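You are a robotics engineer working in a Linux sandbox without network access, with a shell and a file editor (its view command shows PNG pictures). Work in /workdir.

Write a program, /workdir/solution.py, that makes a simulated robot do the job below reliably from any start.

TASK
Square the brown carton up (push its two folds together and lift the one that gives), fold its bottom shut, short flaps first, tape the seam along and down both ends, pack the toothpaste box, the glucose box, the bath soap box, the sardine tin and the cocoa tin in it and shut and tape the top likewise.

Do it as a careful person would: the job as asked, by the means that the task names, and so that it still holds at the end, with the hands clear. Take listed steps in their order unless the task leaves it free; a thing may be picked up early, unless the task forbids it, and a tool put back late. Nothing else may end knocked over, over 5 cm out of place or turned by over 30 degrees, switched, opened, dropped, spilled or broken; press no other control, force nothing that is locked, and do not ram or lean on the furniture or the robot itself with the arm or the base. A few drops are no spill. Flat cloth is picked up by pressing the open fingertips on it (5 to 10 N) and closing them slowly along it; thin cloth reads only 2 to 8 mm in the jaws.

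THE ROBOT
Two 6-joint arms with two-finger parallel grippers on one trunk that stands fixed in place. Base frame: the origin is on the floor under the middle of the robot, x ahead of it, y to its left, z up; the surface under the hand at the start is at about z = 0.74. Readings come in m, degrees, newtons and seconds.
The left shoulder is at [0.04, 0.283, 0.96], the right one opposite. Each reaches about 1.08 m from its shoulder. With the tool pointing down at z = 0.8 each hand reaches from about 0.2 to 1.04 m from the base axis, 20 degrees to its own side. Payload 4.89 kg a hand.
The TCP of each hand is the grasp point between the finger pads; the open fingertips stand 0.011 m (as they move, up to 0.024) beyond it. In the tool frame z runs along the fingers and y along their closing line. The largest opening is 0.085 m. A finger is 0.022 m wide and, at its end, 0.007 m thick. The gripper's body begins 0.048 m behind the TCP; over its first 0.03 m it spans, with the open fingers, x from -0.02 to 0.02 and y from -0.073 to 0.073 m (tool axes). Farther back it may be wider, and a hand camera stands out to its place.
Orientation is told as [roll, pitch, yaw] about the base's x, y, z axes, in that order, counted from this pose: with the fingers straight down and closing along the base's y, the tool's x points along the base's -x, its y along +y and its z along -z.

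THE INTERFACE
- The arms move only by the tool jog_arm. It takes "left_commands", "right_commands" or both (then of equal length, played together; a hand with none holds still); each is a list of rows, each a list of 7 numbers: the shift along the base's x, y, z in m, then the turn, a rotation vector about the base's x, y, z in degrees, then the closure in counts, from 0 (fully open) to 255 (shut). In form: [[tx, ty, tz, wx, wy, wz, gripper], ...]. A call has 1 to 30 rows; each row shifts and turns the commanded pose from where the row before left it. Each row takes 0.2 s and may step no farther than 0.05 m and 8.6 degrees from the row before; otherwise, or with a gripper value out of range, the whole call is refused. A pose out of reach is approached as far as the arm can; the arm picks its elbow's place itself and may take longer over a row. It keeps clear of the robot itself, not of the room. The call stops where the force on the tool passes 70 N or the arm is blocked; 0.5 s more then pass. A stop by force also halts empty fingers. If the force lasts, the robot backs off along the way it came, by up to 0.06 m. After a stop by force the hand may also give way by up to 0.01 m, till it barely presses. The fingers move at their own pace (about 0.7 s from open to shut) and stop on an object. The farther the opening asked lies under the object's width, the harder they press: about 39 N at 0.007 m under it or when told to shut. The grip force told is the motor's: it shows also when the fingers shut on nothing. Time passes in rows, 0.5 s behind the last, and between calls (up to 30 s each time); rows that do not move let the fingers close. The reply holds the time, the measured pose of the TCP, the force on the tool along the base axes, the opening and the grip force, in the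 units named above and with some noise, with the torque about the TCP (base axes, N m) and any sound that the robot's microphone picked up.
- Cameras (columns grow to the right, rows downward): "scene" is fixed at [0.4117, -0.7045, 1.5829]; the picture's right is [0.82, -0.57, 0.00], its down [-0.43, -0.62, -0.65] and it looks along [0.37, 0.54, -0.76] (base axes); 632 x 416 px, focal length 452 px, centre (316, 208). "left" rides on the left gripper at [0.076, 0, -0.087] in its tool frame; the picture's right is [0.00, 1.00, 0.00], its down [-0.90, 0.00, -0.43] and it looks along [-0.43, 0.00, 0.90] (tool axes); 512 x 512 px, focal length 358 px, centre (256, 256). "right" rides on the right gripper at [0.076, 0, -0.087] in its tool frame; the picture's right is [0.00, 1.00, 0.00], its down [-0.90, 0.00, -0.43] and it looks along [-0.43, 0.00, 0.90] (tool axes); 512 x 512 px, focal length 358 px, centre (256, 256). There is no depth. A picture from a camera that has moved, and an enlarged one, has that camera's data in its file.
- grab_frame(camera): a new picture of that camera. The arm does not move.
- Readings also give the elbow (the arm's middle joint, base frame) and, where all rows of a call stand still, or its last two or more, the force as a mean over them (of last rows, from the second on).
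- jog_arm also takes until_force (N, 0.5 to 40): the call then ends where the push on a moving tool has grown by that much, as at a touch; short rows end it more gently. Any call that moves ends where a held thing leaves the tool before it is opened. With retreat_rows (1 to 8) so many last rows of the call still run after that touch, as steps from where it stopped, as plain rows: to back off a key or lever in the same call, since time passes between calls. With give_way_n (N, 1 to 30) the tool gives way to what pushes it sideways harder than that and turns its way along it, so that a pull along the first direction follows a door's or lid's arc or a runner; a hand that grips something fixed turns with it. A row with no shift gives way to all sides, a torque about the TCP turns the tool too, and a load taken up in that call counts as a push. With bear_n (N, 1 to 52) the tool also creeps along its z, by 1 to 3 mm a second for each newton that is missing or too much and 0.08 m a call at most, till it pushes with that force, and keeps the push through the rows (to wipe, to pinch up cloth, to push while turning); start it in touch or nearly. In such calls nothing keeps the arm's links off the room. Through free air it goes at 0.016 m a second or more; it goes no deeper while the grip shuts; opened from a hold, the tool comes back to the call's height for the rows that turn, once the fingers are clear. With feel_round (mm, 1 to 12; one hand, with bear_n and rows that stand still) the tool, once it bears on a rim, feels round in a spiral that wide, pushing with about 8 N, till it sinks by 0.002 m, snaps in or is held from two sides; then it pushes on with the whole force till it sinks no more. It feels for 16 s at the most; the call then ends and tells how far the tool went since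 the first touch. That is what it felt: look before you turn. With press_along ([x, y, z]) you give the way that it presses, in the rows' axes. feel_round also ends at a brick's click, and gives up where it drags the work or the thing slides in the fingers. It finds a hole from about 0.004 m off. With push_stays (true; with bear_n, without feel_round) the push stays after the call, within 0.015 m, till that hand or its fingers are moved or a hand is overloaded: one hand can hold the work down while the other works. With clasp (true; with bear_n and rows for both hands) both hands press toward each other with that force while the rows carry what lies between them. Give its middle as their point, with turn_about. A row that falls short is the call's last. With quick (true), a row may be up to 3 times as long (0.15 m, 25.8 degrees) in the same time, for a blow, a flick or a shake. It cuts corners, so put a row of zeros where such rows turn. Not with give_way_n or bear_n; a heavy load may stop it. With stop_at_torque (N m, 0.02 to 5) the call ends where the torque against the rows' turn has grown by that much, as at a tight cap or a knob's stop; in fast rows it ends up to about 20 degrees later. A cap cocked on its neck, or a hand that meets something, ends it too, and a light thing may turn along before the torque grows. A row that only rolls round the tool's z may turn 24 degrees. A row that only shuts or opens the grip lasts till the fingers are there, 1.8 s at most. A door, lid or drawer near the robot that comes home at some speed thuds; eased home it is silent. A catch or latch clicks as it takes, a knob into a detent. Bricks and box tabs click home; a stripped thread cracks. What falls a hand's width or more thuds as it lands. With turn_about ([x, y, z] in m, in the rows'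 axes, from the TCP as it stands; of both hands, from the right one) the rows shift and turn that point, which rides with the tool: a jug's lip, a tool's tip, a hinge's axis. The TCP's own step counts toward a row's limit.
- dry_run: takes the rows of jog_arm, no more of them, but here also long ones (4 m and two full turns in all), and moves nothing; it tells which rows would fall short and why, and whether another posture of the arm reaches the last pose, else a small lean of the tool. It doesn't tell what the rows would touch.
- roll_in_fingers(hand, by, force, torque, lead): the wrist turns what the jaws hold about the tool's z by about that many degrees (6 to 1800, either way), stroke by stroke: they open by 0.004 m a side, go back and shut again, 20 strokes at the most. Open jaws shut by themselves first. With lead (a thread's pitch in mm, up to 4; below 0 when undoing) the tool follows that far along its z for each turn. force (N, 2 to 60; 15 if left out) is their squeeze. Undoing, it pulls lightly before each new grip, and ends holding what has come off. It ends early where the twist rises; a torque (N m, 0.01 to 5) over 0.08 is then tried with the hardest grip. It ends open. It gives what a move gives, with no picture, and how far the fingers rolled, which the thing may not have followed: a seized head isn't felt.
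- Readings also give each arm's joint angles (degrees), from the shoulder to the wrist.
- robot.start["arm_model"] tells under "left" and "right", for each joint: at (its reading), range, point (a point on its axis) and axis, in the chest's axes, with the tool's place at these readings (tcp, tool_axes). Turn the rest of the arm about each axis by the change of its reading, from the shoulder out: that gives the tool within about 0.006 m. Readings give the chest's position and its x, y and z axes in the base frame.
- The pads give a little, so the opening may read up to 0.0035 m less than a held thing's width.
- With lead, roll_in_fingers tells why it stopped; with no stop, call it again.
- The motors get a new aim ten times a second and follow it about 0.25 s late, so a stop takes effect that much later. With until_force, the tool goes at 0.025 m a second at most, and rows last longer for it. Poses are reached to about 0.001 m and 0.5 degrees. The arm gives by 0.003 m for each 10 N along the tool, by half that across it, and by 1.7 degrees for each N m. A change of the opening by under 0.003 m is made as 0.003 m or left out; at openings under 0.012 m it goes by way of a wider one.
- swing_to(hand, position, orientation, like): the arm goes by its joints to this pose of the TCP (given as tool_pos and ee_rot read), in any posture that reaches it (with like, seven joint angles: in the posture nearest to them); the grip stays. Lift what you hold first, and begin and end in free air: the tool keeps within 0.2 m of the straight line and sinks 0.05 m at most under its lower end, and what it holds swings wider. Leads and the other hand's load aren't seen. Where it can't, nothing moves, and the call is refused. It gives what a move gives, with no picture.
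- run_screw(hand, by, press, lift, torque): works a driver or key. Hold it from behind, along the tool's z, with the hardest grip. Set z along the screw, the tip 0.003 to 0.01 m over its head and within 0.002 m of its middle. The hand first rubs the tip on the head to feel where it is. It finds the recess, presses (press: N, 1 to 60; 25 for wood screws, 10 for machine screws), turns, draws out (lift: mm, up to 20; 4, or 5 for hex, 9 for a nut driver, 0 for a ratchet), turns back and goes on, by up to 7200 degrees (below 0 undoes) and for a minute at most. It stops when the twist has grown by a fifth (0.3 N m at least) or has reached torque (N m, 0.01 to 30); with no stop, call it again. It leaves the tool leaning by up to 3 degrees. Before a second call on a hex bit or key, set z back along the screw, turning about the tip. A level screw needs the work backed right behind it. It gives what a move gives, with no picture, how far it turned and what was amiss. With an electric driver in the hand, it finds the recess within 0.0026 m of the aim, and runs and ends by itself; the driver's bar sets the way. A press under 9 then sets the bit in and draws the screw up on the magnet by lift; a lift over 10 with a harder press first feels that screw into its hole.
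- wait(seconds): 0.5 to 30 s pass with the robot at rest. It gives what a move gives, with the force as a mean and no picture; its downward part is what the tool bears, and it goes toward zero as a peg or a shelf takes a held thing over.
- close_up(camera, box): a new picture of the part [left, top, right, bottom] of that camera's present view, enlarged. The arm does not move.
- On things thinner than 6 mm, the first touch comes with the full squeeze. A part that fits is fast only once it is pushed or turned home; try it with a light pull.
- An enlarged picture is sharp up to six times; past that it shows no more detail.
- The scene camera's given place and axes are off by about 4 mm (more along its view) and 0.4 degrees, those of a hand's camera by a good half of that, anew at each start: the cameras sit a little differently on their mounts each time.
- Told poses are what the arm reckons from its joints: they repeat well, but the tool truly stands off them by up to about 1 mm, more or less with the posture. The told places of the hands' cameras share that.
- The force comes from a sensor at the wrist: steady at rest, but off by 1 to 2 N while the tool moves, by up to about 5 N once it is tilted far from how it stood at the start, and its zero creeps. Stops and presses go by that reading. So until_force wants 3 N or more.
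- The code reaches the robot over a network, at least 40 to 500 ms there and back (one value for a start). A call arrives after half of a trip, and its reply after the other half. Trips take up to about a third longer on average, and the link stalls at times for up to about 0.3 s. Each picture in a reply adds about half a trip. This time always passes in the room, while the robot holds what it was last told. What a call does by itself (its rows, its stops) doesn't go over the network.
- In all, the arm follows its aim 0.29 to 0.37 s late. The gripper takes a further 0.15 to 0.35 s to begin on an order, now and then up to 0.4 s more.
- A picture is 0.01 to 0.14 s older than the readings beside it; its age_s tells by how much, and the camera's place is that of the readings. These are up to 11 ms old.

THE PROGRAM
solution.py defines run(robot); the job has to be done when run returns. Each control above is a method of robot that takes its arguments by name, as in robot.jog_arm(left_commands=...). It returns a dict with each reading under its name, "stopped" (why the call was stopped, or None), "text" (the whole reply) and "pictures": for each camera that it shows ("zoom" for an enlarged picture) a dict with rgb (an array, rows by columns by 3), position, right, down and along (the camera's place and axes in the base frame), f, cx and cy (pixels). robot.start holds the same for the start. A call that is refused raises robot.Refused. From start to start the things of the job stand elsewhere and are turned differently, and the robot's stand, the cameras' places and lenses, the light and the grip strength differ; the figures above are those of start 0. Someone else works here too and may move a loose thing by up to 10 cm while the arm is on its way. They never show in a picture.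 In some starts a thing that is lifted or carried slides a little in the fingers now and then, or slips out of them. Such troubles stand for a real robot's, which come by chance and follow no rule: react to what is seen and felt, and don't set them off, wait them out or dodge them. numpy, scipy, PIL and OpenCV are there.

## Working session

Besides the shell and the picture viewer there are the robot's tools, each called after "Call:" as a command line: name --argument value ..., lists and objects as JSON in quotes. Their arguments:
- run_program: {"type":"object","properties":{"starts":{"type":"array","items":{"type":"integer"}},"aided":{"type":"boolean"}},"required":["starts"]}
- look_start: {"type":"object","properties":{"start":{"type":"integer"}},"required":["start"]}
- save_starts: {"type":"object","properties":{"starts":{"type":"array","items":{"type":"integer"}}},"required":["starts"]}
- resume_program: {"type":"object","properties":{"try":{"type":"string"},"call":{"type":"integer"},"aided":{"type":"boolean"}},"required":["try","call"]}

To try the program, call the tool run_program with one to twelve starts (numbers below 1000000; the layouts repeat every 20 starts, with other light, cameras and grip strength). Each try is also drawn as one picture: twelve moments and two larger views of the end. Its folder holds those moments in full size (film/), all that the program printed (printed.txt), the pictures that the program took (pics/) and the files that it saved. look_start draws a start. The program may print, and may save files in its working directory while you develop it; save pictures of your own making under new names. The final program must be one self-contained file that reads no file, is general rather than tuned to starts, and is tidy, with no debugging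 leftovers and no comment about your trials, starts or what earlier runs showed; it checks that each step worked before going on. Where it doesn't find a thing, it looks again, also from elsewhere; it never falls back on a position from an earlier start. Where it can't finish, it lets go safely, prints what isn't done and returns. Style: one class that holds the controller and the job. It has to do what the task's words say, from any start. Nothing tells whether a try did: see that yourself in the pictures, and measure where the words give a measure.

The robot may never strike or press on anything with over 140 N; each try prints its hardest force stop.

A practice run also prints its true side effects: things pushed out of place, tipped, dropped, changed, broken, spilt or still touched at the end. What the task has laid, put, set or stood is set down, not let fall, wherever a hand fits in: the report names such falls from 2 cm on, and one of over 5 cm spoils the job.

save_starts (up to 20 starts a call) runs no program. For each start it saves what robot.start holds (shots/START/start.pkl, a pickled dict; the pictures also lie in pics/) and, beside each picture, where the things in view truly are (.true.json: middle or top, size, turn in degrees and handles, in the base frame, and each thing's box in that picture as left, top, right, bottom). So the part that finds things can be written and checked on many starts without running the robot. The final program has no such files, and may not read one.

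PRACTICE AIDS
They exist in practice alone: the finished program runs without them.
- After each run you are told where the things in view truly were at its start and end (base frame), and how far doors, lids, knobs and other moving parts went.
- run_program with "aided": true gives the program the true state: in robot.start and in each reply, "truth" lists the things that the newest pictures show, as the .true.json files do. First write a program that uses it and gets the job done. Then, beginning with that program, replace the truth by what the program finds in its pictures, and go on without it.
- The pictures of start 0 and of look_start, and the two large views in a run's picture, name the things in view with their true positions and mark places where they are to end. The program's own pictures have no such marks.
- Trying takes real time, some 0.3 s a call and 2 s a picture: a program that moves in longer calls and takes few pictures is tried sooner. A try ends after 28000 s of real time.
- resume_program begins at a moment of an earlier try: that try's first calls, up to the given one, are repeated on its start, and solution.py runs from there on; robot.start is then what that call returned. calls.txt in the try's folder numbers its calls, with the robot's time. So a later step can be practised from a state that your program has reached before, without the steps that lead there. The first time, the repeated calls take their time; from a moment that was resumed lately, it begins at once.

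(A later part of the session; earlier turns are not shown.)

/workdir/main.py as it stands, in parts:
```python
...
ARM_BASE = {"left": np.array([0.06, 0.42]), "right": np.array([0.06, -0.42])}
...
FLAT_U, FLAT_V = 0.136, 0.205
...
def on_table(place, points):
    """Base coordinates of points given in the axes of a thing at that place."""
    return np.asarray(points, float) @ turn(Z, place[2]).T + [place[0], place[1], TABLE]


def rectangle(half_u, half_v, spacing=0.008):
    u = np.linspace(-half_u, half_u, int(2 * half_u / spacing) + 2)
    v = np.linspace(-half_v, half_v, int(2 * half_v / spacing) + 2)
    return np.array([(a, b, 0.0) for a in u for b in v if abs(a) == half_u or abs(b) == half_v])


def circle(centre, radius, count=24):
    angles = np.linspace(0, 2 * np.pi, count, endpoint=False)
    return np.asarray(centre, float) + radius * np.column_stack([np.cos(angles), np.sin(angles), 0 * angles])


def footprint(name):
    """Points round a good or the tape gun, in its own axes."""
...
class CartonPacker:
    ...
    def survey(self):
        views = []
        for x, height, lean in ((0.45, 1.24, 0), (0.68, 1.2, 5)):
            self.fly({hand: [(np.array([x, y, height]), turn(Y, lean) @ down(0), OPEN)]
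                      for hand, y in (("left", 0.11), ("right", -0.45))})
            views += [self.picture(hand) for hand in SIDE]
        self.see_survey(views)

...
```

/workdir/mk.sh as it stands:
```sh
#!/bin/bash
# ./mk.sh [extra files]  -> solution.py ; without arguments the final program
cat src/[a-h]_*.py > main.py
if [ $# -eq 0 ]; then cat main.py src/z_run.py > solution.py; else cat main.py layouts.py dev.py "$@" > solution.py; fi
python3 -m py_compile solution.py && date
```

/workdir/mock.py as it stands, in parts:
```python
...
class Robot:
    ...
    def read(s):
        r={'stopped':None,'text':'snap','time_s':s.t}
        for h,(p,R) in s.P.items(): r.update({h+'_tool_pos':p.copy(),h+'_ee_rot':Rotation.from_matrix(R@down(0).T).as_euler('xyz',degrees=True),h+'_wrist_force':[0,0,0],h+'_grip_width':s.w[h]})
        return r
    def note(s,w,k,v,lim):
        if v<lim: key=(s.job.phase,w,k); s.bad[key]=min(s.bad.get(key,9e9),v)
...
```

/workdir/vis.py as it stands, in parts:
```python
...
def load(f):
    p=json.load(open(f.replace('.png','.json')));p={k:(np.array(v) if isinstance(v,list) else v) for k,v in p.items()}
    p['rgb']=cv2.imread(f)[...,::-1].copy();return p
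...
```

```bash
cd /workdir; cat src/g_goods.py src/h_job.py src/z_run.py; cat dev.py
```

```text
    # ---------------------------------------------------------------- goods

    def outline(self, name, place=None):
        return on_table(self.places[name] if place is None else place, footprint(name))[:, :2]

    def others(self, name):
        """Points of everything low on the table but that thing."""
        return np.vstack([self.fixed] + [self.outline(other) for other in self.places if other != name])

    def grasp_pose(self, name, place, heading, lift=0.0, spare=0.0):
        """The left hand's pose on a good at that place, open by so much more than its width."""
        _, width, height = GOODS[name][0]
        lean, sunk = (25, 0.008) if name == ROUND else (0, 0.002)
        ahead = 0.0 if name == ROUND else HAND_U - GOODS[name][1][0]
        point = on_table((place[0], place[1], heading), [ahead, 0, height - sunk + lift])
        return point, turn(Z, heading) @ turn(Y, -lean) @ down(0), width + spare if spare else SHUT

    def choose_grasp(self, name, place, standing):
        """The heading and spare opening with which the left hand gets at a good, or None."""
        width = GOODS[name][0][1]
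        walls = on_table(self.carton, rectangle(HALF_U, HALF_V) if standing else rectangle(FLAT_U, FLAT_V))[:, :2]
        low = np.vstack([self.others(name), walls])
        tall = np.vstack([self.fixed, walls]) if standing else self.fixed
        wanted = WORK_YAW - 90 * (name == ROUND)
        headings = np.arange(-150, 31, 15) if name == ROUND else wrap(place[2] + np.array([0, 180]))
        for spare in (0.022, 0.012):
            for heading in sorted(headings, key=lambda h: abs(h - wanted)):
                point, rotation, _ = self.grasp_pose(name, place, heading)
                hand = (point[0], point[1], heading)
                if (-170 < heading < 120 and reach("left", point - 0.242 * rotation[:, 2]) < 0.875
                        and room(low, hand, 0.012, (width + spare) / 2 + 0.0125) > 0.002
                        and room(tall, hand, 0.054, 0.072) > 0.008
                        and room(tall, hand, 0.08, 0.04, -0.07 if name == ROUND else -0.025) > 0.008):
                    return heading, spare
        return None

    def free_place(self, name, keep_out, standing, straight=False):
        """The nearest place on the table where a good is out of the way and can be taken again."""
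        place, others = self.places[name], cKDTree(self.others(name))
        grid = [np.array([x, y, place[2]]) for x in np.arange(self.near_edge + 0.06, 0.9, 0.02)
                for y in np.arange(-0.2, self.left_edge - 0.05, 0.02) if 0.33 < reach("left", (x, y)) < 0.84]
        least = min(others.query(self.outline(name))[0].min() - 0.002, 0.004)
        for goal in sorted(grid, key=lambda g: apart(g, place)):
            points = self.outline(name, goal)
            if (points[:, 0].min() > self.near_edge + 0.015 and points[:, 1].max() < self.left_edge - 0.015
                    and all(room(points, *zone) > 0.008 for zone in keep_out)
                    and others.query(np.vstack([points, goal[:2]]))[0].min() > 0.03
                    and self.choose_grasp(name, goal, standing)
                    and (not straight or all(others.query(self.outline(name, between))[0].min() > least
                                             for between in np.linspace(place, goal, 12)))):
                return goal
        return None

    def approach_good(self, name, standing):
        """Brings the left hand over a good and finds it from there; gives the grasp, or None if there is none."""
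        for _ in range(4):
            place = self.places[name]
            grasp = self.choose_grasp(name, place, standing)
            self.travel({"left": self.grasp_pose(name, place, grasp[0], 0.11, 0.03) if grasp else
                         backed(self.fingertip_pose(name, place, 0), 0.13, OPEN)}, height=1.02 if standing else 0.9)
            self.find_goods(name)
            if apart(place, self.places[name]) < 0.015 or name == ROUND and np.hypot(*(place - self.places[name])[:2]) < 0.015:
                again = self.choose_grasp(name, self.places[name], standing)
                if not again or grasp and abs(again[0] - grasp[0]) < 40:
                    return again
        raise RuntimeError(f"the {name} does not stay where it is seen")

    def take_good(self, name, heading, spare):
        place = self.places[name]
        self.fly({"left": [self.grasp_pose(name, place, heading, 0.045, spare)]})
        if self.move({"left": [self.grasp_pose(name, place, heading, 0, spare)]}, guard=5):
            raise RuntimeError(f"the fingers met something at the {name}")
        self.set_opening("left", SHUT)
        if abs(self.width("left") - GOODS[name][0][1]) > 0.006:
            raise RuntimeError(f"the {name} is not in the fingers")
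        self.move({"left": [self.grasp_pose(name, place, heading, 0.06)]}, step=0.02)

    def lower_good(self, name, resting, spare):
        """Lowers the held good till it rests and lets go; False, still holding it, if it lands too high."""
        self.move({"left": [shifted(resting, -0.008 * Z)]}, guard=4)
        if self.measured("left")[0][2] > resting[0][2] + 0.012:
            return False
        self.set_opening("left", GOODS[name][0][1] + spare)
        return True

    def fingertip_pose(self, name, place, gap):
        """The left hand leaning toward its shoulder, with its shut fingertips over a good."""
        away = place[:2] - ARM_BASE["left"]
        rotation = turn(Z, np.degrees(np.arctan2(away[1], away[0]))) @ turn(Y, -35) @ down(0)
        return touching(rotation, SHUT, on_table(place, [0, 0, GOODS[name][0][2]]), Z, gap=gap)

    def move_good(self, name, keep_out, standing, grasp):
        """Puts a good somewhere free: in the fingers if they get at it, else drawn along under a fingertip."""
        goal = self.free_place(name, keep_out, standing, straight=not grasp)
        if goal is None:
            raise RuntimeError(f"there is no free place for the {name}")
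        place = self.places[name]
        if grasp:
            self.take_good(name, *grasp)
            self.move({"left": [self.grasp_pose(name, goal, grasp[0], lift) for lift in (0.06, 0.015)]}, step=0.035)
            if not self.lower_good(name, self.grasp_pose(name, goal, grasp[0]), grasp[1]):
                raise RuntimeError(f"something is in the way of the {name}")
        else:
            behind = place - 0.008 * (goal - place) / np.hypot(*(goal - place)[:2])
            self.fly({"left": [self.fingertip_pose(name, behind, gap) for gap in (0.04, 0.004)]}, step=0.03)
            self.press({"left": -Z}, 4.0, 0.015)
            self.move({"left": [shifted(self.aim["left"], [*(goal - place)[:2], 0])]}, step=0.012)
        self.places[name] = goal
        self.fly({"left": [shifted(self.aim["left"], 0.05 * Z), backed(self.aim["left"], 0.11)]})

    def pack(self, name):
        """Takes a good from the table and sets it down in its place in the carton."""
        for _ in range(3):
            grasp = self.approach_good(name, True)
            if grasp:
                break
            self.move_good(name, [(self.carton, HALF_U + 0.07, HALF_V + 0.07)], True, None)
        else:
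            raise RuntimeError(f"the hand does not get at the {name}")
        self.take_good(name, *grasp)
        u, v, height = GOODS[name][1]

        def resting():
            pose = self.grasp_pose(name, self.at(u, v, 0), self.carton[2] - 90 * (name == ROUND), FLOOR + height)
            return shifted(pose, -pose[1] @ self.slide_in_hand(name))

        rim = TABLE + HINGE["top"] + FLAP + 0.055
        start = self.aim["left"]
        inward = np.array([*(ARM_BASE["left"] - start[0][:2]), 0]) * max(0.0, 1 - 0.8 / reach("left", start[0]))
        self.move({"left": [shifted(start, inward + Z * (rim - start[0][2]))]})
        self.watch_carton()
        inside = resting()
        self.fly({"left": [shifted(inside, Z * (rim - inside[0][2]))]})
        if not self.lower_good(name, inside, 0.008):
            raise RuntimeError(f"the {name} does not go into the carton")
        self.fly({"left": [shifted(self.aim["left"], Z * (rim - self.aim["left"][0][2]))]}, step=0.03)
        del self.places[name]
        self.packed.append(name)

    # ---------------------------------------------------------------- making room

    def choose_work_place(self):
        """Where the carton is to stand: in reach of both hands, clear of the gun and with few goods in the way."""
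        gun = self.outline("tape gun")

        def cost(place):
            lacks = (self.near_edge + 0.135 - place[0], 0.56 - place[0], reach("left", place) - 0.82,
                     0.02 - room(gun, place, 0.16, 0.19), 0.04 - room(self.fixed, place, 0.17, 0.17))
            crowd = sum(room(self.outline(name), place, 0.16, 0.19) < 0 for name in GOODS)
            return 100 * sum(max(0.0, lack) for lack in lacks) + crowd + 2 * apart(place, np.array([0.58, -0.25, WORK_YAW]))

        return min((np.array([x, y, WORK_YAW]) for x in np.arange(0.5, 0.76, 0.01) for y in np.arange(-0.4, 0.0, 0.01)), key=cost)

    @staticmethod
    def squaring_zones(start, goal):
        """Rectangles that the flat carton sweeps on its way to a place, and that the fingers need there."""
        swept = [(place, FLAT_U + 0.004, FLAT_V + 0.004) for place in np.linspace(start, goal, 4)[1:]]
        return swept + [(goal, FLAT_U + 0.004, FLAT_V + 0.014), (goal, 0.04, FLAT_V + 0.038)]

    def choose_squaring_place(self, in_the_way):
        """Where to square the carton up; it stays where it lies if it can."""
        start, gun = self.carton, self.outline("tape gun")
        goods = [self.outline(name) for name in GOODS if name not in in_the_way]
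        kept = np.vstack([gun, self.fixed])

        def cost(place):
            zones = self.squaring_zones(start, place)
            corners = on_table(place, [[-0.06, -FLAT_V, 0], [-0.06, FLAT_V, 0]])
            lacks = (self.near_edge + 0.02 - corners[:, 0].min(), 0.5 - place[0],
                     reach("left", on_table(place, [0, FLAT_V - 0.03, 0])) - 0.85,
                     reach("right", on_table(place, [0, -FLAT_V, 0])) - 0.82,
                     0.04 - room(self.fixed, place, FLAT_U, HALF_V), *(-room(kept, *zone) for zone in zones))
            crowd = sum(any(room(points, *zone) < 0 for zone in zones) for points in goods)
            return 100 * sum(max(0.0, lack) for lack in lacks) + crowd + 0.5 * (apart(place, start) > 0) + 3 * apart(place, start)

        steps = np.arange(-8, 9) * 0.02
        return min((np.array([start[0] + dx, start[1] + dy, yaw]) for yaw in (start[2], start[2] / 2, 0.0)
                    for dx in steps for dy in steps), key=cost)

    def make_room(self):
        """Moves the goods that are in the carton's way, then the flat carton to where the hands have room."""
        self.work_place = self.choose_work_place()
        zones = [(self.work_place, 0.16, 0.19)]

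        def in_the_way():
            return [name for name in GOODS if any(room(self.outline(name), *zone) < 0 for zone in zones)]

        goal = self.choose_squaring_place(in_the_way())
        zones += self.squaring_zones(self.carton, goal) + [(self.carton, FLAT_U - 0.01, FLAT_V - 0.01)]
        for _ in range(2 * len(GOODS)):
            if not in_the_way():
                break
            name = max(in_the_way(), key=lambda n: (bool(self.choose_grasp(n, self.places[n], False)), self.places[n][1]))
            self.move_good(name, zones, False, self.approach_good(name, False))
        if apart(self.carton, goal) > 0.004:
            self.find_flat()
            self.slide_flat(goal)

    # ---------------------------------------------------------------- the job

    def shut_and_tape(self, end):
        self.hinge = HINGE[end]
        self.find_carton(end)
        self.fold_flaps()
        self.find_shut_carton()
        self.take_gun()
        self.raise_gun()
        self.tape_seam()
        self.leave_seam()
        self.return_gun()

    def run(self):
        self.survey()
        self.make_room()
        self.find_flat()
        self.square_up()
        self.find_carton("lying")
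        self.tip_over("lying", "bottom", self.work_place)
        self.shut_and_tape("bottom")
        self.second_half()

    def second_half(self):
        self.find_carton("taped")
        self.tip_over("bottom", "lying", self.work_place)
        self.tip_over("lying", "top", self.work_place)
        self.find_carton("top")
        self.third()

    def third(self):
        self.travel({"right": self.viewpoint("right", 0.30, 0.3)})
        for name in GOODS:
            self.pack(name)
        self.shut_and_tape("top")
        self.find_carton("done")
        self.park(*SIDE)


def run(robot):
    CartonPacker(robot).run()
import json, traceback, sys
np.set_printoptions(precision=4, suppress=True, linewidth=200)
LOG = open('log.txt', 'w')
def log(*a):
    LOG.write(' '.join(map(str, a)) + '\n'); LOG.flush()
def mm(v): return '(' + ','.join(f'{x*1000:.0f}' for x in v) + ')'
class Spy:
    def __init__(s, robot):
        s.robot = robot; s.start = robot.start; s.Refused = robot.Refused; s.T = {}; s.now = {}; s.n = 0; s.pics = []; s.take(robot.start); s.job = None
    def take(s, r):
        t = r.get('truth')
        if t:
            t = t['things'] if isinstance(t, dict) else t
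            s.now = {x['name'].replace('brown carton ', ''): x for x in t}; s.T.update(s.now)
        return r
    def where(s):
        f = sys._getframe(2); names = []
        while f and len(names) < 6:
            if f.f_code.co_name not in ('move', 'fly', 'follow', '<dictcomp>', '<listcomp>', 'picture', 'set_opening', 'travel'): names.append(f'{f.f_code.co_name}:{f.f_lineno}')
            f = f.f_back
        return names[0]
    def state(s):
        o = []
        for n, t in sorted(s.now.items()):
            k = ''.join(w[0] for w in n.split())
            if 'now' in t and k not in ('bw', 'rw') and abs(t['now'] - (90 if k == 'lw' else 0)) > 1.5: o.append(f"{k}={t['now']:.0f}")
            elif n == 'brown carton': o.append(f"C{mm(t['centre'])}y{t['yaw']+90:.0f}t{t['tilt']}")
        return ' '.join(o)
    def jog_arm(s, **k):
        r = s.take(s.robot.jog_arm(**k)); s.n += 1
        o = f"{s.n} [{r['time_s']:.0f}] {s.where()}"
        for h in SIDE:
            if h + '_commands' in k or np.linalg.norm(r[h + '_wrist_force']) > 5:
                o += f" {h[0].upper()}{mm(r[h+'_tool_pos'])} F(" + ','.join(f'{x:.1f}' for x in r[h + '_wrist_force']) + f") w{r[h+'_grip_width']*1000:.0f}"
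                if h == 'right' and abs(r['right_grip_width'] - .022) < .004: o += f" M{np.linalg.norm(r['right_ft_torque']):.2f}"
        if r['stopped']: o += ' STOP ' + r['stopped'][11:75]
        ex = [l for l in r['text'].split('\n') if not l.startswith(('stops so', 'left_', 'right_', 'time_s', 'chest', 'left j', 'right j', 'stopped'))]
        log(o, ('## ' + ' / '.join(ex)[:230]) if ex else '', s.state()); return r
    def grab_frame(s, camera):
        r = s.take(s.robot.grab_frame(camera=camera)); s.n += 1
        s.pics.append(dict(n=s.n, camera=camera, where=s.where(), truth=s.now, position=list(map(float, r['pictures'][camera]['position'])),
                           carton=None if s.job.carton is None else list(map(float, s.job.carton)), hinge=s.job.hinge,
                           pose={h: [r[h + '_tool_pos'], r[h + '_ee_rot'], r[h + '_grip_width']] for h in SIDE}))
        json.dump(s.pics, open('pics.json', 'w')); return r
    def __getattr__(s, name):
        def call(**k):
            s.n += 1; return s.take(getattr(s.robot, name)(**k))
        return call
NAMES = {'tape gun': 'red tape gun'}
def true_place(T, name):
    t = T[NAMES.get(name, name)]; return np.array([*t['centre'][:2], t['yaw']], float)
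def true_carton(T, state):
    t = T['brown carton']; yaw = wrap(t['yaw'] + 90, 180); Q = turn(Z, yaw); c = np.array(t['centre'])
    if state == 'flat': c = c - .085 * Q[:, 1]
    elif state == 'lying': c = c - .085 * np.cos(np.radians(T['left wall']['now'])) * Q[:, 1]
    else: c = c + .087 * Q[:, 0] * (1 if c[2] > .84 else -1)
    return np.array([c[0], c[1], yaw])
class Aided(CartonPacker):
    def see_survey(s, views):
        T = s.robot.T; s.carton = true_carton(T, 'flat')
        for n in GOODS: s.places[n] = true_place(T, n)
        s.places['tape gun'] = true_place(T, 'tape gun') if 'red tape gun' in T else None
        key = int(np.argmin([np.hypot(*(np.array(l[0][:2]) - s.carton[:2])) + .002 * abs(l[0][2] - s.carton[2]) for l in LAYOUTS])); l = LAYOUTS[key]
        s.near_edge, s.left_edge = l[1], l[2]; s.fixed = on_table(l[3], rectangle(.0965, .21))[:, :2]
        if s.places['tape gun'] is None: s.places['tape gun'] = np.array(l[4])
        log('layout', key, s.carton, s.places)
    def see_carton(s, state, views):
        old = s.carton; s.carton = true_carton(s.robot.T, state); log('   carton', state, s.carton, 'was', old)
    def see_thing(s, name, views):
        for n in s.places:
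            if NAMES.get(n, n) in s.robot.now: s.places[n] = true_place(s.robot.now, n)
        log('   thing', name, s.places[name])
def goods_state(job):
    for n, t in job.robot.now.items():
        if n in GOODS and job.carton is not None: log('     ', n, mm((np.array(t['centre']) - job.at(0, 0, 0)) @ job.axes()), wrap(t['yaw'] - job.carton[2], 180), t['tilt'])
def begin(robot, cls):
    spy = Spy(robot); job = cls(spy); spy.job = job
    for h in SIDE: job.aim[h] = (*job.aim[h][:2], job.width(h) if job.width(h) > .025 else 0)
    return job
def guarded(f):
    try: f()
    except Exception: log(traceback.format_exc()); print(traceback.format_exc()[-300:])
```

```bash
cd /workdir; cat mock.py; cat geo.py; cat show.sh; cat tmp/v2.py; cat data.py; cat vis.py; nproc
```

```text
import sys,pickle,collections,numpy as np
import ik as K
import main as M
from main import *
from scipy.spatial import cKDTree
np.set_printoptions(precision=3, suppress=True, linewidth=200)
S=pickle.load(open('tmp/survey.pkl','rb'))
def where():
    f=sys._getframe(2)
    while f.f_code.co_name in('move','fly','follow','<dictcomp>','<listcomp>','set_opening','travel','jog_arm','press','roll'): f=f.f_back
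    return f'{f.f_code.co_name}:{f.f_lineno}'
def sdf(B,c,A,h): q=np.abs((B[:,:3]-c)@A)-h; return np.linalg.norm(np.maximum(q,0),axis=1)+np.minimum(q.max(1),0)-B[:,3]
class Robot:
    def __init__(s,L):
        s.P={'left':(np.array([.58,.2,1.03]),down(0)),'right':(np.array([.52,-.21,1.07]),down(0))}; s.w={'left':OPEN,'right':OPEN}; s.t=0; s.L=L
        s.start=s.read(); s.bad={}; s.j6={'left':0,'right':0}; s.calls=0; s.B={}
        F=L['fixed']; s.leaf=None
        if 'carton leaflet' in L['T']: s.leaf=L['T']['carton leaflet']+[0,0,90]
        else:
            G=F[(F[:,0]<F[:,0].min()+.03)] if len(F) else None; F=F[(F[:,1]>-.7)&(F[:,1]<.2)&(F[:,0]>L['near']+.38)]; G=F[F[:,0]<F[:,0].min()+.025]; s.leaf=np.array([F[:,0].min()+.0965,(G[:,1].min()+G[:,1].max())/2,0])
        s.leafpts=on_table(s.leaf,[(u,v,z) for z in np.linspace(0,.265,22) for u in(-.0965+z*.55,.0965-z*.1) for v in np.linspace(-.21,.21,30)]+[(u,v,z) for z in np.linspace(0,.25,15) for u in np.linspace(-.0965+z*.55,.0965,8) for v in(-.21,.21)]); s.leaft=cKDTree(s.leafpts)
    def read(s):
        r={'stopped':None,'text':'snap','time_s':s.t}
        for h,(p,R) in s.P.items(): r.update({h+'_tool_pos':p.copy(),h+'_ee_rot':Rotation.from_matrix(R@down(0).T).as_euler('xyz',degrees=True),h+'_wrist_force':[0,0,0],h+'_grip_width':s.w[h]})
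        return r
    def note(s,w,k,v,lim):
        if v<lim: key=(s.job.phase,w,k); s.bad[key]=min(s.bad.get(key,9e9),v)
    def jog_arm(s,left_commands=None,right_commands=None,until_force=None):
        C={h:c for h,c in(('left',left_commands),('right',right_commands)) if c}; w=where(); n=len(next(iter(C.values()))); s.t+=.7+.2*n; s.calls+=1; j=s.job
        assert n<=30
        for i in range(n):
            for h,c in C.items():
                r=np.array(c[i]); assert np.linalg.norm(r[:3])<=.05 and np.linalg.norm(r[3:6])<=8.6,(w,r)
                if until_force: s.t+=max(0,np.linalg.norm(r[:3])/.025-.2)/len(C)
                s.P[h]=(s.P[h][0]+r[:3],turn(r[3:6],1)@s.P[h][1]); s.w[h]=float(np.interp(r[6],[0,140,200,255],[OPEN,.038,.02,0]))
            if i%2 and i<n-1: continue
            for h in SIDE:
                if h not in C and h in s.B: continue
                p,R=s.P[h]; gun=None; held=h=='right' and j.gun_in_hand
                if held: G=R@(turn(Y,-25)@down(180)).T; gun=(K.GUN-GUN_GRIP)@G.T+p
                q,slack,B=K.whole(SIDE[h],p,R,max(s.w[h],.022 if held else 0),gun); s.B[h]=B
                if h not in C: continue
                H=h[0].upper(); s.note(w,H+' reach',slack*1000,4); s.note(w,H+' j3',164-q[2],3); s.note(w,H+' j4',q[3]+66,5); s.note(w,H+' j5',min(q[4],180-q[4]),14)
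                s.j6[h]+=wrap(q[5]-s.j6[h]); s.note(w,H+' j6',175-abs(s.j6[h]),4)
                far=np.linalg.norm(B[:,:3]-p,axis=1)>.062
                if gun is not None and p[2]<.8: far&=B[:,2]>.8
                on=far&(B[:,0]+B[:,3]>s.L['near'])
                s.note(w,H+' table',(B[on,2]-B[on,3]).min()*1000-740 if on.any() else 99,10)
                near=np.linalg.norm(B[:,:3]-p,axis=1)<.4
                s.note(w,H+' beam',sdf(B[near],np.array([.04,0,.78]),np.eye(3),np.array([.10,.5,.05])).min()*1000,5)
                s.note(w,H+' leaf',(s.leaft.query(B[:,:3],distance_upper_bound=.1)[0]-B[:,3]).min()*1000,15)
                if j.places and not j.gun_in_hand and not w.startswith(('take_gun','return_gun')):
                    s.note(w,H+' gun',(cKDTree(on_table(j.places['tape gun'],K.GUN)).query(B[:,:3],distance_upper_bound=.1)[0]-B[:,3]).min()*1000,5)
                for nme in GOODS:
                    if nme in j.places and nme!=j.current:
                        l,ww,hh=GOODS[nme][0]; k=.85 if nme==ROUND else 1; s.note(w,H+' '+nme[:4],sdf(B,on_table(j.places[nme],[0,0,hh/2]),turn(Z,j.places[nme][2]),np.array([l*k,ww*k,hh])/2).min()*1000,3)
                if j.box is not None and not w.startswith(('tip_over','fold_flaps','square_up','pinch')):
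                    hu,hv,ht,hollow=j.box; d=sdf(B[far],j.at(0,0,ht/2),j.axes(),np.array([hu,hv,ht/2]))
                    if hollow: d=np.maximum(d,-sdf(B[far],j.at(0,0,ht),j.axes(),np.array([hu-.0035,hv-.0035,ht-.007]))-2*B[far,3])
                    s.note(w,H+' carton',d.min()*1000,-8 if held and w.startswith('tape_seam') else 4)
            s.note(w,'arms',K.gap(s.B['left'],s.B['right'])[0]*1000,12) if np.linalg.norm(s.P['left'][0]-s.P['right'][0])<.5 else 0
        return s.read()
    def wait(s,seconds): s.t+=seconds; return s.read()
class Job(CartonPacker):
    phase='start'; current=None; box=None; moved=()
    def picture(s,c): s.robot.t+=.3
    def see_survey(s,v): L=s.robot.L; s.carton=L['carton'].copy(); s.places={k:v.copy() for k,v in L['places'].items()}; s.near_edge,s.left_edge,s.fixed=L['near'],L['left'],L['fixed']
    def see_carton(s,state,v):
        s.box={'flat':None,'lying':(.137,.124,.177,0),'bottom':(.089,.124,.273,1),'shut':(.089,.124,(s.hinge or 0)+.002,0),'taped':(.089,.124,.189,0),'top':(.089,.124,.191,1),'done':(.089,.124,.107,0)}[state]
        if state!='shut': s.phase=state
    def see_thing(s,n,v): pass
    def press(s,d,force,far,rest=None): g=.004+force/3000; s.move({h:[shifted(s.aim[h],g*w)] for h,w in d.items()}); s.robot.t+=2; return dict.fromkeys(d,g)
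    def roll(s,path,inward,force,rest,depth):
        for st in path: s.move({'right':[shifted(s.roller_pose(*st),.002*inward)]},step=.012)
        return .002
    def pinch_flap(s,h): s.set_opening(h,SHUT)
    def holds_gun(s): s.gun_in_hand=True; return True
    def return_gun(s): super().return_gun()
    def set_opening(s,h,o):
        super().set_opening(h,o)
        if h=='right' and o>0: s.gun_in_hand=None
    def width(s,h): return GOODS[s.current][0][1]
    def take_good(s,n,*a): s.current=n; super().take_good(n,*a)
    def approach_good(s,n,*a): s.current=None; return super().approach_good(n,*a)
    def move_good(s,n,k,st,g): s.current=n; a=s.places[n]; super().move_good(n,k,st,g); s.moved+=(f"{n[:4]}{'' if g else '-drag'}{(s.places[n]-a)[:2]}",)
    def slide_flat(s,g): s.moved+=(f'flat{g-s.carton}',); super().slide_flat(g)
    def force(s,h): w=where(); s.k=getattr(s,'k',0)+1; return (SIDE[h]*s.axes()[:,1]*(12 if np.linalg.norm(s.aim['left'][0]-s.aim['right'][0])<.275 else 0)) if w.startswith(('tip_over','<genexpr>')) else np.array([0,0,9. if s.aim['right'][0][2]<.888 else 0])
    def move(s,ways,step=.045,sweep=8.4,guard=None):
        if guard==6 and step==.005: super().move({'right':[shifted(s.aim['right'],.016*s.axes()[:,1])]}); return True
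        if guard==4: ways={h:[shifted(w[-1],.008*Z)] for h,w in ways.items()}
        return super().move(ways,step,sweep,guard)
def one(k):
    r=Robot(S[k]); j=Job(r); r.job=j
    try: j.run()
    except RuntimeError as e: print(k,'FAIL',e)
    return k,f'{k} t={r.t:.0f} calls={r.calls} edge {j.near_edge:.2f} work {j.work_place[:2]} '+' '.join(j.moved),r.bad
if __name__=='__main__':
    from multiprocessing import Pool
    ks=[int(a) for a in sys.argv[1:]] or range(20); allb=collections.defaultdict(list)
    for k,o,bad in Pool(2).imap(one,ks):
        print(o,flush=True)
        for key,v in bad.items(): allb[key].append((round(v),k))
    for key,v in sorted(allb.items(),key=lambda x:(x[0][0],int(x[0][1].split(':')[1]))): v.sort(); print(*key,len(v),' '.join(f'{a}@{k}' for a,k in v[:5]))
import numpy as np
from kin import *
from scipy.spatial import cKDTree
def boxpts(lo,hi,res=0.004):
    ax=[np.linspace(a,b,max(2,int(np.ceil((b-a)/res))+1)) for a,b in zip(lo,hi)]
    G=np.stack(np.meshgrid(*ax,indexing='ij'),-1); m=np.ones(G.shape[:3],bool); m[1:-1,1:-1,1:-1]=False
    return G[m]
def link(a,b,r,xw):
    a,b=np.array(a),np.array(b); d=unit(b-a); n=np.array([-d[1],d[0]]); L=np.linalg.norm(b-a)
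    o=[a+d*t+n*s for t in np.linspace(0,L,int(L/.004)+2) for s in(-r,r)]+[c+r*np.array([np.cos(t),np.sin(t)]) for c in(a,b) for t in np.linspace(0,6.28,10)]
    return np.array([[x,p[0],-p[1]] for p in o for x in np.linspace(-xw,xw,5)])
def tipext(w):
    s=(w/2+0.008-0.0125)/0.0572; return 0.011+0.0572*(np.sqrt(1-s*s)-0.747)*0.87
_c={}
def hand(w):
    w=round(w,3)
    if w in _c: return _c[w]
    e=tipext(w); f=w/0.085; y=w/2
    P={}
    P['pad']=boxpts([-.011,y,e-.0375],[.011,y+.007,e],.003)
    P['finger']=boxpts([-.008,y+.007,e-.04],[.008,y+.0125,e-.006],.003)
    a=np.radians(np.interp(f,[0,1],[-42,7])); top=np.array([.0306,.084])+.032*np.array([np.cos(a),np.sin(a)])
    bot=np.array([y+.025,.049-e]); inn=np.array([y+.008,.044-e])
    P['knuckle']=np.vstack([link(top,bot,.0065,.0135),link([.0306,.084],top,.0065,.008),link(bot,inn,.005,.0135)])
    P['inner']=link([.0125,.077],inn,.0065,.0195)
    P={k:np.vstack([v,v*[1,-1,1]]) for k,v in P.items()}
    P['palm']=np.vstack([boxpts([-.015,-.022,-.07],[.015,.022,-.048]),boxpts([-.015,-.043,-.1],[.015,.043,-.07])])
    P['base']=np.array([[.04*np.cos(t),.04*np.sin(t),-h] for t in np.linspace(0,6.28,40) for h in np.arange(.1,.29,.006)])
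    P['conn']=boxpts([-.054,-.0175,-.12],[-.03,.0175,-.083])
    P['cam']=np.vstack([boxpts([-.012,-.014,-.025],[.012,.014,0])@turn(Y,-25.5).T+[.076,0,-.087],boxpts([.04,-.005,-.125],[.07,.005,-.103])])
    names=np.concatenate([[k]*len(v) for k,v in P.items()]); _c[w]=(np.vstack(list(P.values())),names); return _c[w]
def world(p,R,w): P,n=hand(w); return P@R.T+p,n
def sdf(P,box):
    c,A,h=box; q=np.abs((P-c)@A)-h
def carton(c,ang,depth=0.187):
    """c: centre at the long hinge plane; ang: dict L,R,N,F in degrees"""
    B={}
    for k,w,half,dz,ln in(('L',Y,.122,-.004,.082),('R',-Y,.122,-.004,.082),('N',-X,.087,0,.12),('F',X,.087,0,.12)):
        a=np.radians(ang.get(k,0)); d=-w*np.sin(a)+Z*np.cos(a); n=w*np.cos(a)+Z*np.sin(a); t=np.cross(w,Z)
        B[k]=(c+w*half+dz*Z+.043*d,np.column_stack([d,n,t]),np.array([.043,.00175,ln]))
        B['wall'+k]=(c+w*half+(dz-depth)/2*Z,np.column_stack([Z,w,t]),np.array([(depth+dz)/2,.00175,ln]))
    return B
def clear(p,R,w,B,lim=0.012):
    P,n=world(p,R,w); o=[]
    for k,b in B.items():
        d=sdf(P,b)
        for part in dict.fromkeys(n[d<lim]): o.append(f"{k}:{part}{d[n==part].min()*1000:.0f}")
    return ' '.join(o)
def between(a,b):
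    P,n=world(*a); Q,m=world(*b); d,i=cKDTree(P).query(Q); j=d.argmin(); return f"{n[i[j]]}-{m[j]}{d[j]*1000:.0f}"
def seg(a,b,r): n=int(np.linalg.norm(b-a)/.012)+2; return np.column_stack([np.linspace(a,b,n),np.full(n,r)])
def links(a):
    t,R,P,A=a.fk(a.q); w3=t-.242*R[:,2]; e=P[1]+(P[2]-P[1])-A[1]*((P[2]-P[1])@A[1]); lat=unit(P[4]-P[3]); rad=unit(w3-P[4])
    return np.vstack([seg(P[1],e,.055),seg(e,P[2],.06),seg(P[2],P[3],.04),seg(P[3]-.02*lat,P[4],.041),seg(P[4]-.02*rad,w3,.041),seg(w3-.02*R[:,2],t-.13*R[:,2],.04)])
def cyl(c,r,z0,z1): return np.array([[c[0]+q*np.cos(t),c[1]+q*np.sin(t),z] for t in np.linspace(0,6.28,int(r*900)+8) for z in np.linspace(z0,z1,8) for q in((r,r*.6,r*.2) if z in(z0,z1) else (r,))])
GUN=np.vstack([cyl((.0365,.011),.054,.003,.053),cyl((.0365,.011),.014,.053,.058),cyl((.1415,-.048),.012,.003,.055),boxpts([-.153,-.025,.013],[-.02,-.004,.045],.007),boxpts([-.02,-.05,0],[.14,.02,.003],.008),boxpts([.12,-.04,.003],[.135,-.022,.055],.007)])
def body(a,w,gun=None):
    P,n=world(a.p,a.Rc,w); B=np.vstack([np.column_stack([P[::3],np.zeros(len(P[::3]))]),links(a)])
    if gun is not None: B=np.vstack([B,np.column_stack([gun,np.zeros(len(gun))])])
    return B
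def gap(A,B):
    best=(9,None)
    for ra in np.unique(A[:,3]):
        T=cKDTree(A[A[:,3]==ra,:3]); d,i=T.query(B[:,:3]); d=d-ra-B[:,3]; j=d.argmin()
        if d[j]<best[0]: best=(d[j],(ra,B[j]))
    return best
#!/bin/bash
D=$(ls -d runs/* | tail -1); date; echo $D
python3 - $D <<'PY'
import sys,re
t=open(sys.argv[1]+'/log.txt').read()
t=re.sub(r'\n   truth ',' =>',t); t=re.sub(r' +',' ',t).replace('[ ','[').replace(' ]',']')
print(t)
PY
ls $D/pics/*${1:-zoom}.png >/dev/null 2>&1 && python3 mont.py tmp/m.png ${2:-3} ${3:-500} $(ls $D/pics/*${1:-zoom}.png | grep -v /000_)
import sys,time,pickle; sys.path.insert(0,'/workdir')
from main import *
import data, vis
np.set_printoptions(precision=3, suppress=True, linewidth=200)
def truths(s):
    T=data.truth(s); t=T['inside']; yaw=t['yaw']+90; Q=turn(Z,yaw); o={'flat':np.array([*(np.array(t['top'])+.0445*Q[:,0]-.085*Q[:,1])[:2],yaw])}
    for n in (*GOODS,'red tape gun','carton leaflet'):
        if n in T: o[n.replace('red ','')]=np.array([*T[n]['centre'][:2],T[n]['yaw']],float)
    return o
def err(n,a,b): return f"{(a[0]-b[0])*1000:.0f},{(a[1]-b[1])*1000:.0f},{0 if 'cocoa' in n else wrap(a[2]-b[2],360 if 'gun' in n else 180):.0f}"
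if __name__=='__main__':
  out={}
  for s in range(20):
    t0=time.time(); j=CartonPacker.__new__(CartonPacker); j.places={}
    V=[read_view(p,OPEN) for p in data.pics(s)[:4]]; j.see_survey(V); T=truths(s)
    o=f"{s} {time.time()-t0:.0f}s e{j.near_edge:.3f} l{j.left_edge:.2f}"
    for n,p in dict(j.places,flat=j.carton).items(): o+=f" {n[:4]}[{err(n,p,T[n]) if n in T else p}|{j.match[n]:.2f}]"
    print(o,flush=True); out[s]=dict(carton=j.carton,places=j.places,near=j.near_edge,left=j.left_edge,fixed=j.fixed,T=T)
  pickle.dump(out,open('tmp/survey.pkl','wb'))
import glob,json,numpy as np,cv2
from vis import load
def rundir(s): return f'runs/{"017" if s<10 else "019"}_start{s}'
def pics(s): return [dict(load(f),file=f) for f in sorted(glob.glob(rundir(s)+'/pics/*.png')) if 'scene' not in f and '/000_' not in f]
def truth(s): return json.load(open(rundir(s)+'/truth.json'))
import json,numpy as np,cv2
def load(f):
    p=json.load(open(f.replace('.png','.json')));p={k:(np.array(v) if isinstance(v,list) else v) for k,v in p.items()}
    p['rgb']=cv2.imread(f)[...,::-1].copy();return p
def proj(p,P):
    G=np.asarray(P)-p['position'];d=G@p['along'];return np.stack([p['cx']+p['f']*(G@p['right'])/d,p['cy']+p['f']*(G@p['down'])/d],-1)
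def ray(p,uv):
    d=p['along']+(uv[0]-p['cx'])/p['f']*p['right']+(uv[1]-p['cy'])/p['f']*p['down'];return d/np.linalg.norm(d)
def plane(p,o,a,b,ra,rb,res,grid=0.01):
    A=np.arange(ra[0],ra[1],res);B=np.arange(rb[1],rb[0],-res)
    P=np.asarray(o)+A[None,:,None]*a+B[:,None,None]*b;uv=proj(p,P)-.5
    im=cv2.remap(p['rgb'],uv[...,0].astype('f4'),uv[...,1].astype('f4'),cv2.INTER_CUBIC)
    if grid:
        for x in np.arange(np.ceil(ra[0]/grid)*grid,ra[1]-res,grid):
            i=int(round((x-ra[0])/res));im[::5,i]=255
            if round(x/grid)%2==0: cv2.putText(im,f'{x*1000:.0f}',(i-10,10),0,.35,(255,255,0))
        for y in np.arange(np.ceil(rb[0]/grid)*grid+grid,rb[1]-res,grid):
            i=int(round((rb[1]-y)/res));im[i,::5]=255
            if round(y/grid)%2==0: cv2.putText(im,f'{y*1000:.0f}',(0,i+3),0,.35,(255,255,0))
    return im
def save(im,f='/workdir/tmp/m.png'): cv2.imwrite(f,np.ascontiguousarray(im[...,::-1]))
2
```

View /workdir/start0/pics/000_scene.png

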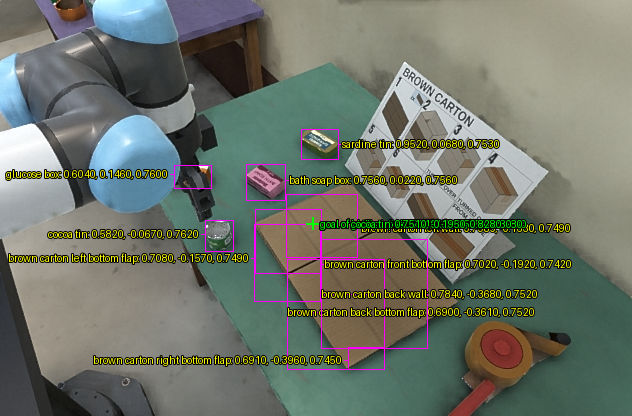

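```bash
cd /workdir; cat > tmp/plot.py <<'EOF'
import sys,pickle; sys.path.insert(0,'/workdir')
from main import *
S=pickle.load(open('tmp/survey.pkl','rb'))
ims=[]
def P(p): p=np.atleast_2d(p); return np.column_stack([(0.4-p[:,1])*300,(1.1-p[:,0])*300]).astype(np.int32)
for k in range(20):
    L=S[k]; im=np.full((240,390,3),255,np.uint8)
    cv2.line(im,tuple(P([L['near'],1])[0].tolist()),tuple(P([L['near'],-1])[0].tolist()),(0,150,0)); cv2.line(im,tuple(P([0,L['left']])[0].tolist()),tuple(P([2,L['left']])[0].tolist()),(0,150,0))
    for q in P(L['fixed']): cv2.circle(im,tuple(q.tolist()),1,(120,120,120),-1)
    cv2.polylines(im,[cv2.convexHull(P(on_table(L['carton'],rectangle(FLAT_U,FLAT_V))))],1,(30,90,160),1)
    for n,p in L['places'].items():
        cv2.polylines(im,[cv2.convexHull(P(on_table(p,footprint(n))))],1,(200,0,0) if n!='tape gun' else (0,0,255),1); cv2.putText(im,n[:2],tuple((P(p[:2])[0]+[-6,3]).tolist()),0,.3,(0,0,0))
    cv2.circle(im,tuple(P(ARM_BASE['left'])[0].tolist()),int(.85*300),(200,200,200)); cv2.circle(im,tuple(P(ARM_BASE['right'])[0].tolist()),int(.85*300),(200,200,200))
    cv2.drawMarker(im,tuple(P([.58,-.25])[0].tolist()),(0,0,0),cv2.MARKER_CROSS,8)
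    cv2.putText(im,f'{k} e{L["near"]:.2f}',(3,14),0,.45,(0,0,0)); im[-1]=0; im[:,-1]=0; ims.append(im)
cv2.imwrite('tmp/m.png',np.vstack([np.hstack(ims[i:i+4]) for i in range(0,20,4)]))
EOF
./mk.sh; python3 tmp/plot.py; export OMP_NUM_THREADS=1; python3 mock.py
```

```text
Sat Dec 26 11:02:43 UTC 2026
0 t=592 calls=259 edge 0.51 work [ 0.65 -0.14] bath[0.03 0.04] coco[0.145 0.23 ] flat[-0.04   0.04   4.288] sard-drag[-0.106  0.115]
1 t=561 calls=242 edge 0.46 work [ 0.59 -0.2 ] flat[-0.02 -0.02  0.  ] gluc-drag[-0.044  0.066]
2 t=72 calls=39 edge 0.36 work [ 0.56 -0.04] toot[0.067 0.001] sard[-0.006  0.138] coco[0.175 0.063] bath[0.277 0.288]
3 t=561 calls=254 edge 0.36 work [ 0.56 -0.23] gluc[0.028 0.057] bath[-0.07   0.023] flat[-0.04  0.04  0.  ]
4 t=536 calls=236 edge 0.36 work [ 0.56 -0.23] flat[-0.02  0.    0.  ]
5 t=525 calls=230 edge 0.46 work [ 0.6  -0.19] 
6 t=541 calls=236 edge 0.46 work [ 0.6  -0.19] toot-drag[-0.081  0.024]
7 t=555 calls=244 edge 0.41 work [ 0.56 -0.23] gluc[-0.     0.077] bath-drag[-0.266  0.134]
8 t=563 calls=250 edge 0.51 work [ 0.64 -0.15] bath[-0.091  0.241] flat[-0.04  0.02  0.  ] toot-drag[-0.041  0.037]
9 t=521 calls=230 edge 0.46 work [ 0.59 -0.2 ] 
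10 t=525 calls=230 edge 0.37 work [ 0.56 -0.23] 
11 t=554 calls=248 edge 0.51 work [ 0.64 -0.15] gluc[0.022 0.268] coco[0.173 0.03 ]
12 t=536 calls=235 edge 0.46 work [ 0.59 -0.21] toot-drag[-0.008  0.012]
13 t=534 calls=231 edge 0.42 work [ 0.56 -0.23] 
14 t=519 calls=228 edge 0.41 work [ 0.56 -0.23] 
15 t=597 calls=268 edge 0.46 work [ 0.6  -0.19] sard[-0.009  0.036] gluc[0.045 0.032] coco[0.116 0.148] flat[-0.02   0.02   8.466] toot-drag[-0.1    0.081]
16 t=529 calls=230 edge 0.36 work [ 0.56 -0.23] 
17 t=545 calls=236 edge 0.36 work [ 0.56 -0.23] flat[ 0.   -0.04  0.  ]
18 t=24 calls=12 edge 0.46 work [ 0.6  -0.19] coco[0.007 0.266]
19 t=524 calls=231 edge 0.36 work [ 0.56 -0.23] 
bottom find_shut_carton:456 R reach 3 -26@0 -17@8 -17@11
bottom fold_flaps:682 R reach 3 -37@0 -28@8 -28@11
bottom tape_seam:794 R carton 18 -26@0 -26@1 -26@3 -26@4 -26@5
bottom tape_seam:795 R carton 18 -24@0 -24@1 -24@3 -24@4 -24@5
flat square_up:542 R gun 2 3@8 4@3
flat square_up:569 L coco 1 2@16
top find_shut_carton:456 R reach 1 -5@0
top fold_flaps:682 R reach 3 -18@0 -9@8 -9@11
top raise_gun:728 R table 18 -6@0 -6@1 -6@3 -6@4 -6@5
top tape_seam:771 R table 18 -6@0 -6@1 -6@3 -6@4 -6@5
top tape_seam:773 R table 18 -6@0 -6@1 -6@3 -6@4 -6@5
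top tape_seam:774 R table 18 1@0 1@1 1@3 1@4 1@5
top tape_seam:794 R carton 18 -26@0 -26@1 -26@3 -26@4 -26@5
top tape_seam:795 R carton 18 -24@0 -24@1 -24@3 -24@4 -24@5
top approach_good:862 L reach 1 4@14
top lower_good:883 L carton 18 -15@3 -15@4 -15@7 -15@10 -15@12
top lower_good:886 L carton 18 -15@3 -15@4 -15@7 -15@10 -15@12
```

View /workdir/tmp/m.png

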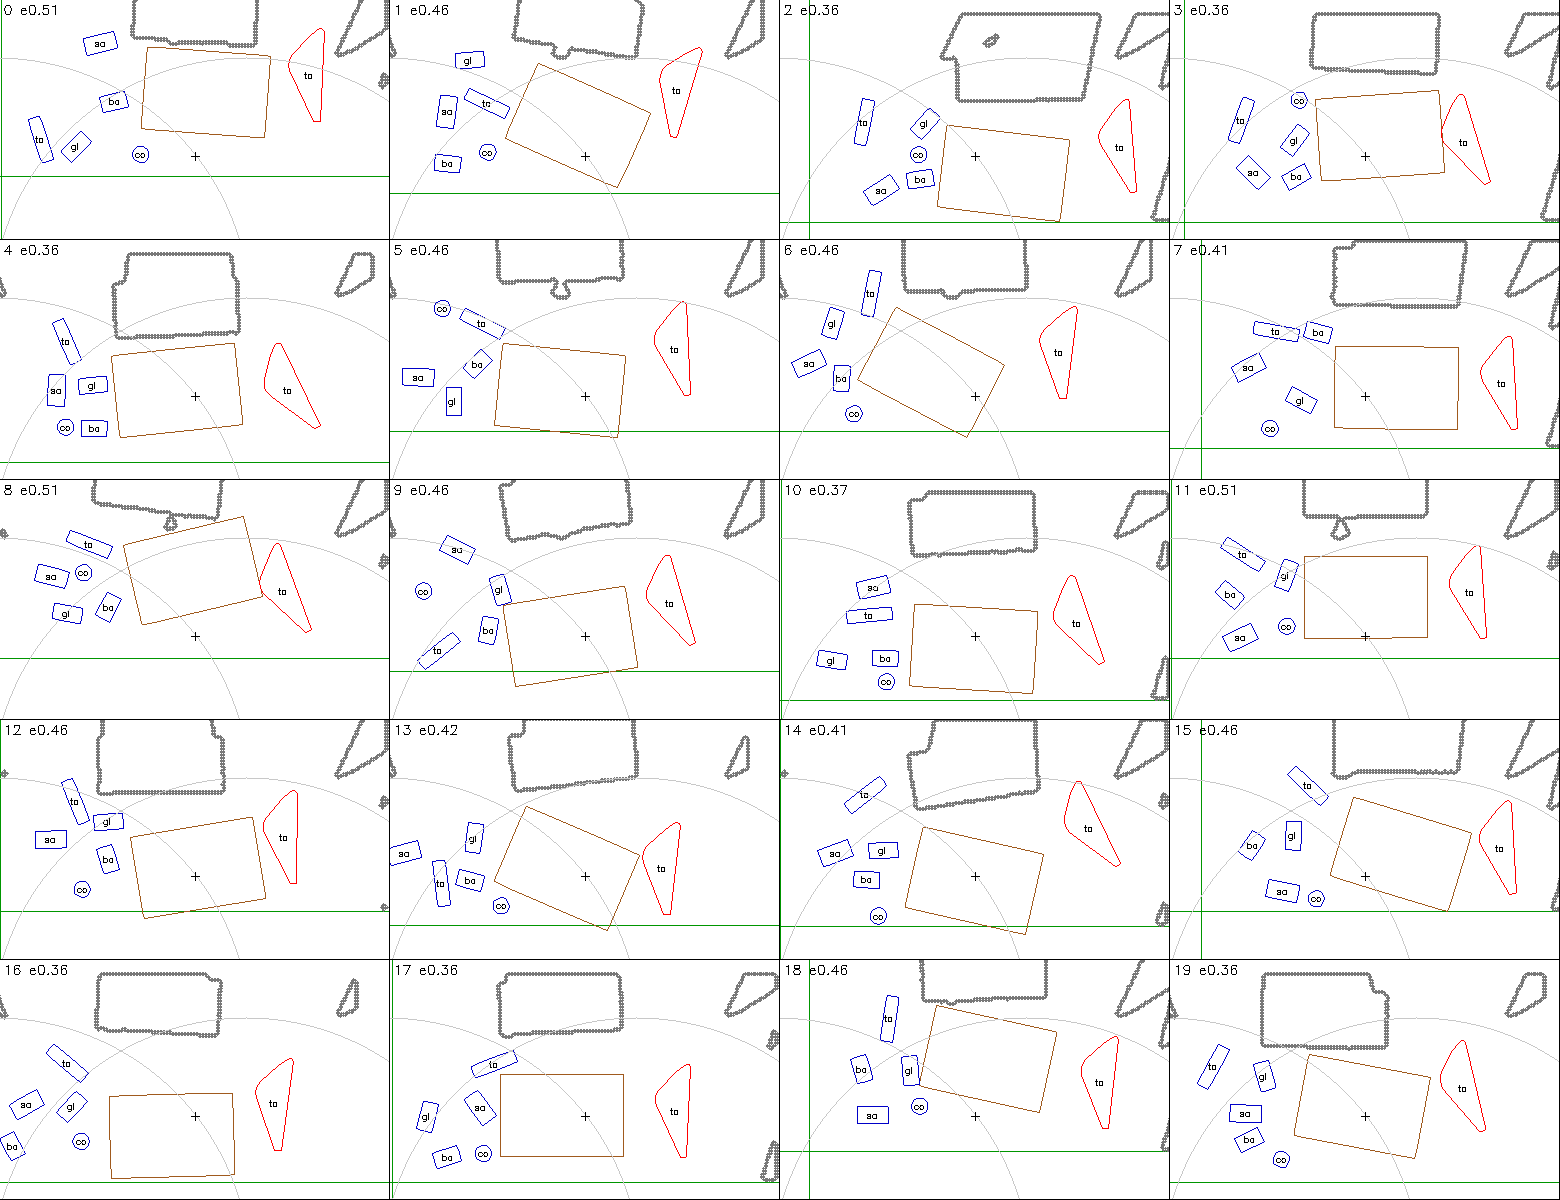

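```bash
cd /workdir; cat ik.py; python3 - <<'EOF'
import re
t=open('mock.py').read()
t=t.replace("s.note(w,H+' table',(B[on,2]-B[on,3]).min()*1000-740 if on.any() else 99,10)","s.note(w,H+' table'+(part(B[on][(B[on,2]-B[on,3]).argmin()],p,R) if on.any() else ''),(B[on,2]-B[on,3]).min()*1000-740 if on.any() else 99,10)")
t=t.replace("s.note(w,H+' carton',d.min()","s.note(w,H+' carton'+str(j.current)[:4]+part(B[far][d.argmin()],p,R),d.min()")
t=t.replace("class Robot:","def part(b,p,R): return '[%.2f,%.2f,%.2f r%.2f]'%(*((b[:3]-p)@R),b[3])\nclass Robot:")
open('mock.py','w').write(t)
EOF
OMP_NUM_THREADS=1 python3 mock.py 14
```

```text
from geo import *
def ik(sg,p,R):
    B=np.array([.06,sg*.42,.96]); z=R[:,2]; W=p-.242*z; d=W-B; r=np.hypot(*d[:2])
    ph=np.arctan2(d[1],d[0])+sg*np.arcsin(min(1,.1333/r)); D=np.array([np.cos(ph),np.sin(ph),0]); L=sg*np.array([D[1],-D[0],0])
    A=sg*unit(np.cross(L,z)); w2=W-.0997*A; w1=w2-.1333*L; a,b=(w1-B)@D,(w1-B)[2]; l=np.hypot(a,b)
    slack=.8172-l; l=min(l,.817)
    j3=np.pi-np.arccos((.425**2+.3922**2-l*l)/(2*.425*.3922)); j1=np.arctan2(a,b)-np.arccos((.425**2+l*l-.3922**2)/(2*.425*l))
    el=B+.425*(np.sin(j1)*D+np.cos(j1)*Z); j4=np.arctan2(A[2],A@D)+j1+j3
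    j5=np.arccos(z@L); j6=np.arctan2(-sg*(A@R[:,1]),-(A@R[:,0]))
    q=np.degrees([-sg*ph,j1,j3,j4,j5,j6])
    S=np.vstack([seg(B+.138*L,el+.138*L,.055),seg(el+.138*L,el,.06),seg(el,w1,.04),seg(w1-.02*L,w2,.041),seg(w2-.02*A,W,.041),seg(W-.02*z,p-.13*z,.04)])
    return q,slack,S
def whole(sg,p,R,w,gun=None):
    q,slack,S=ik(sg,p,R); P,n=world(p,R,w); P=P[::4]
    if gun is not None: P=np.vstack([P,gun[::2]])
    return q,slack,np.vstack([np.column_stack([P,np.zeros(len(P))]),S])
if __name__=='__main__':
    for h,sg in(('left',1),('right',-1)):
        a=Arm(h); p,R=np.array([.55,sg*.05,.9]),turn(Y,-30)@turn(X,-sg*25)@rpy(0,0,-sg*50); a.to(p,R); print(a.q,ik(sg,p,R)[:2])
14 t=519 calls=228 edge 0.41 work [ 0.56 -0.23] 
bottom tape_seam:794 R cartonNone[0.15,-0.02,0.10 r0.00] 1 -26@14
bottom tape_seam:795 R cartonNone[0.15,-0.03,0.10 r0.00] 1 -24@14
top raise_gun:728 R table[0.15,-0.03,0.10 r0.00] 1 -6@14
top tape_seam:771 R table[0.15,-0.03,0.10 r0.00] 1 -6@14
top tape_seam:773 R table[0.15,-0.03,0.10 r0.00] 1 -6@14
top tape_seam:774 R table[0.15,-0.03,0.10 r0.00] 1 1@14
top tape_seam:794 R cartontoot[0.15,-0.02,0.10 r0.00] 1 -26@14
top tape_seam:795 R cartontoot[0.15,-0.03,0.10 r0.00] 1 -24@14
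top approach_good:862 L reach 1 4@14
top lower_good:883 L cartoncoco[0.11,-0.05,-0.24 r0.04] 1 -15@14
top lower_good:886 L cartoncoco[0.11,-0.05,-0.24 r0.04] 1 -15@14
```

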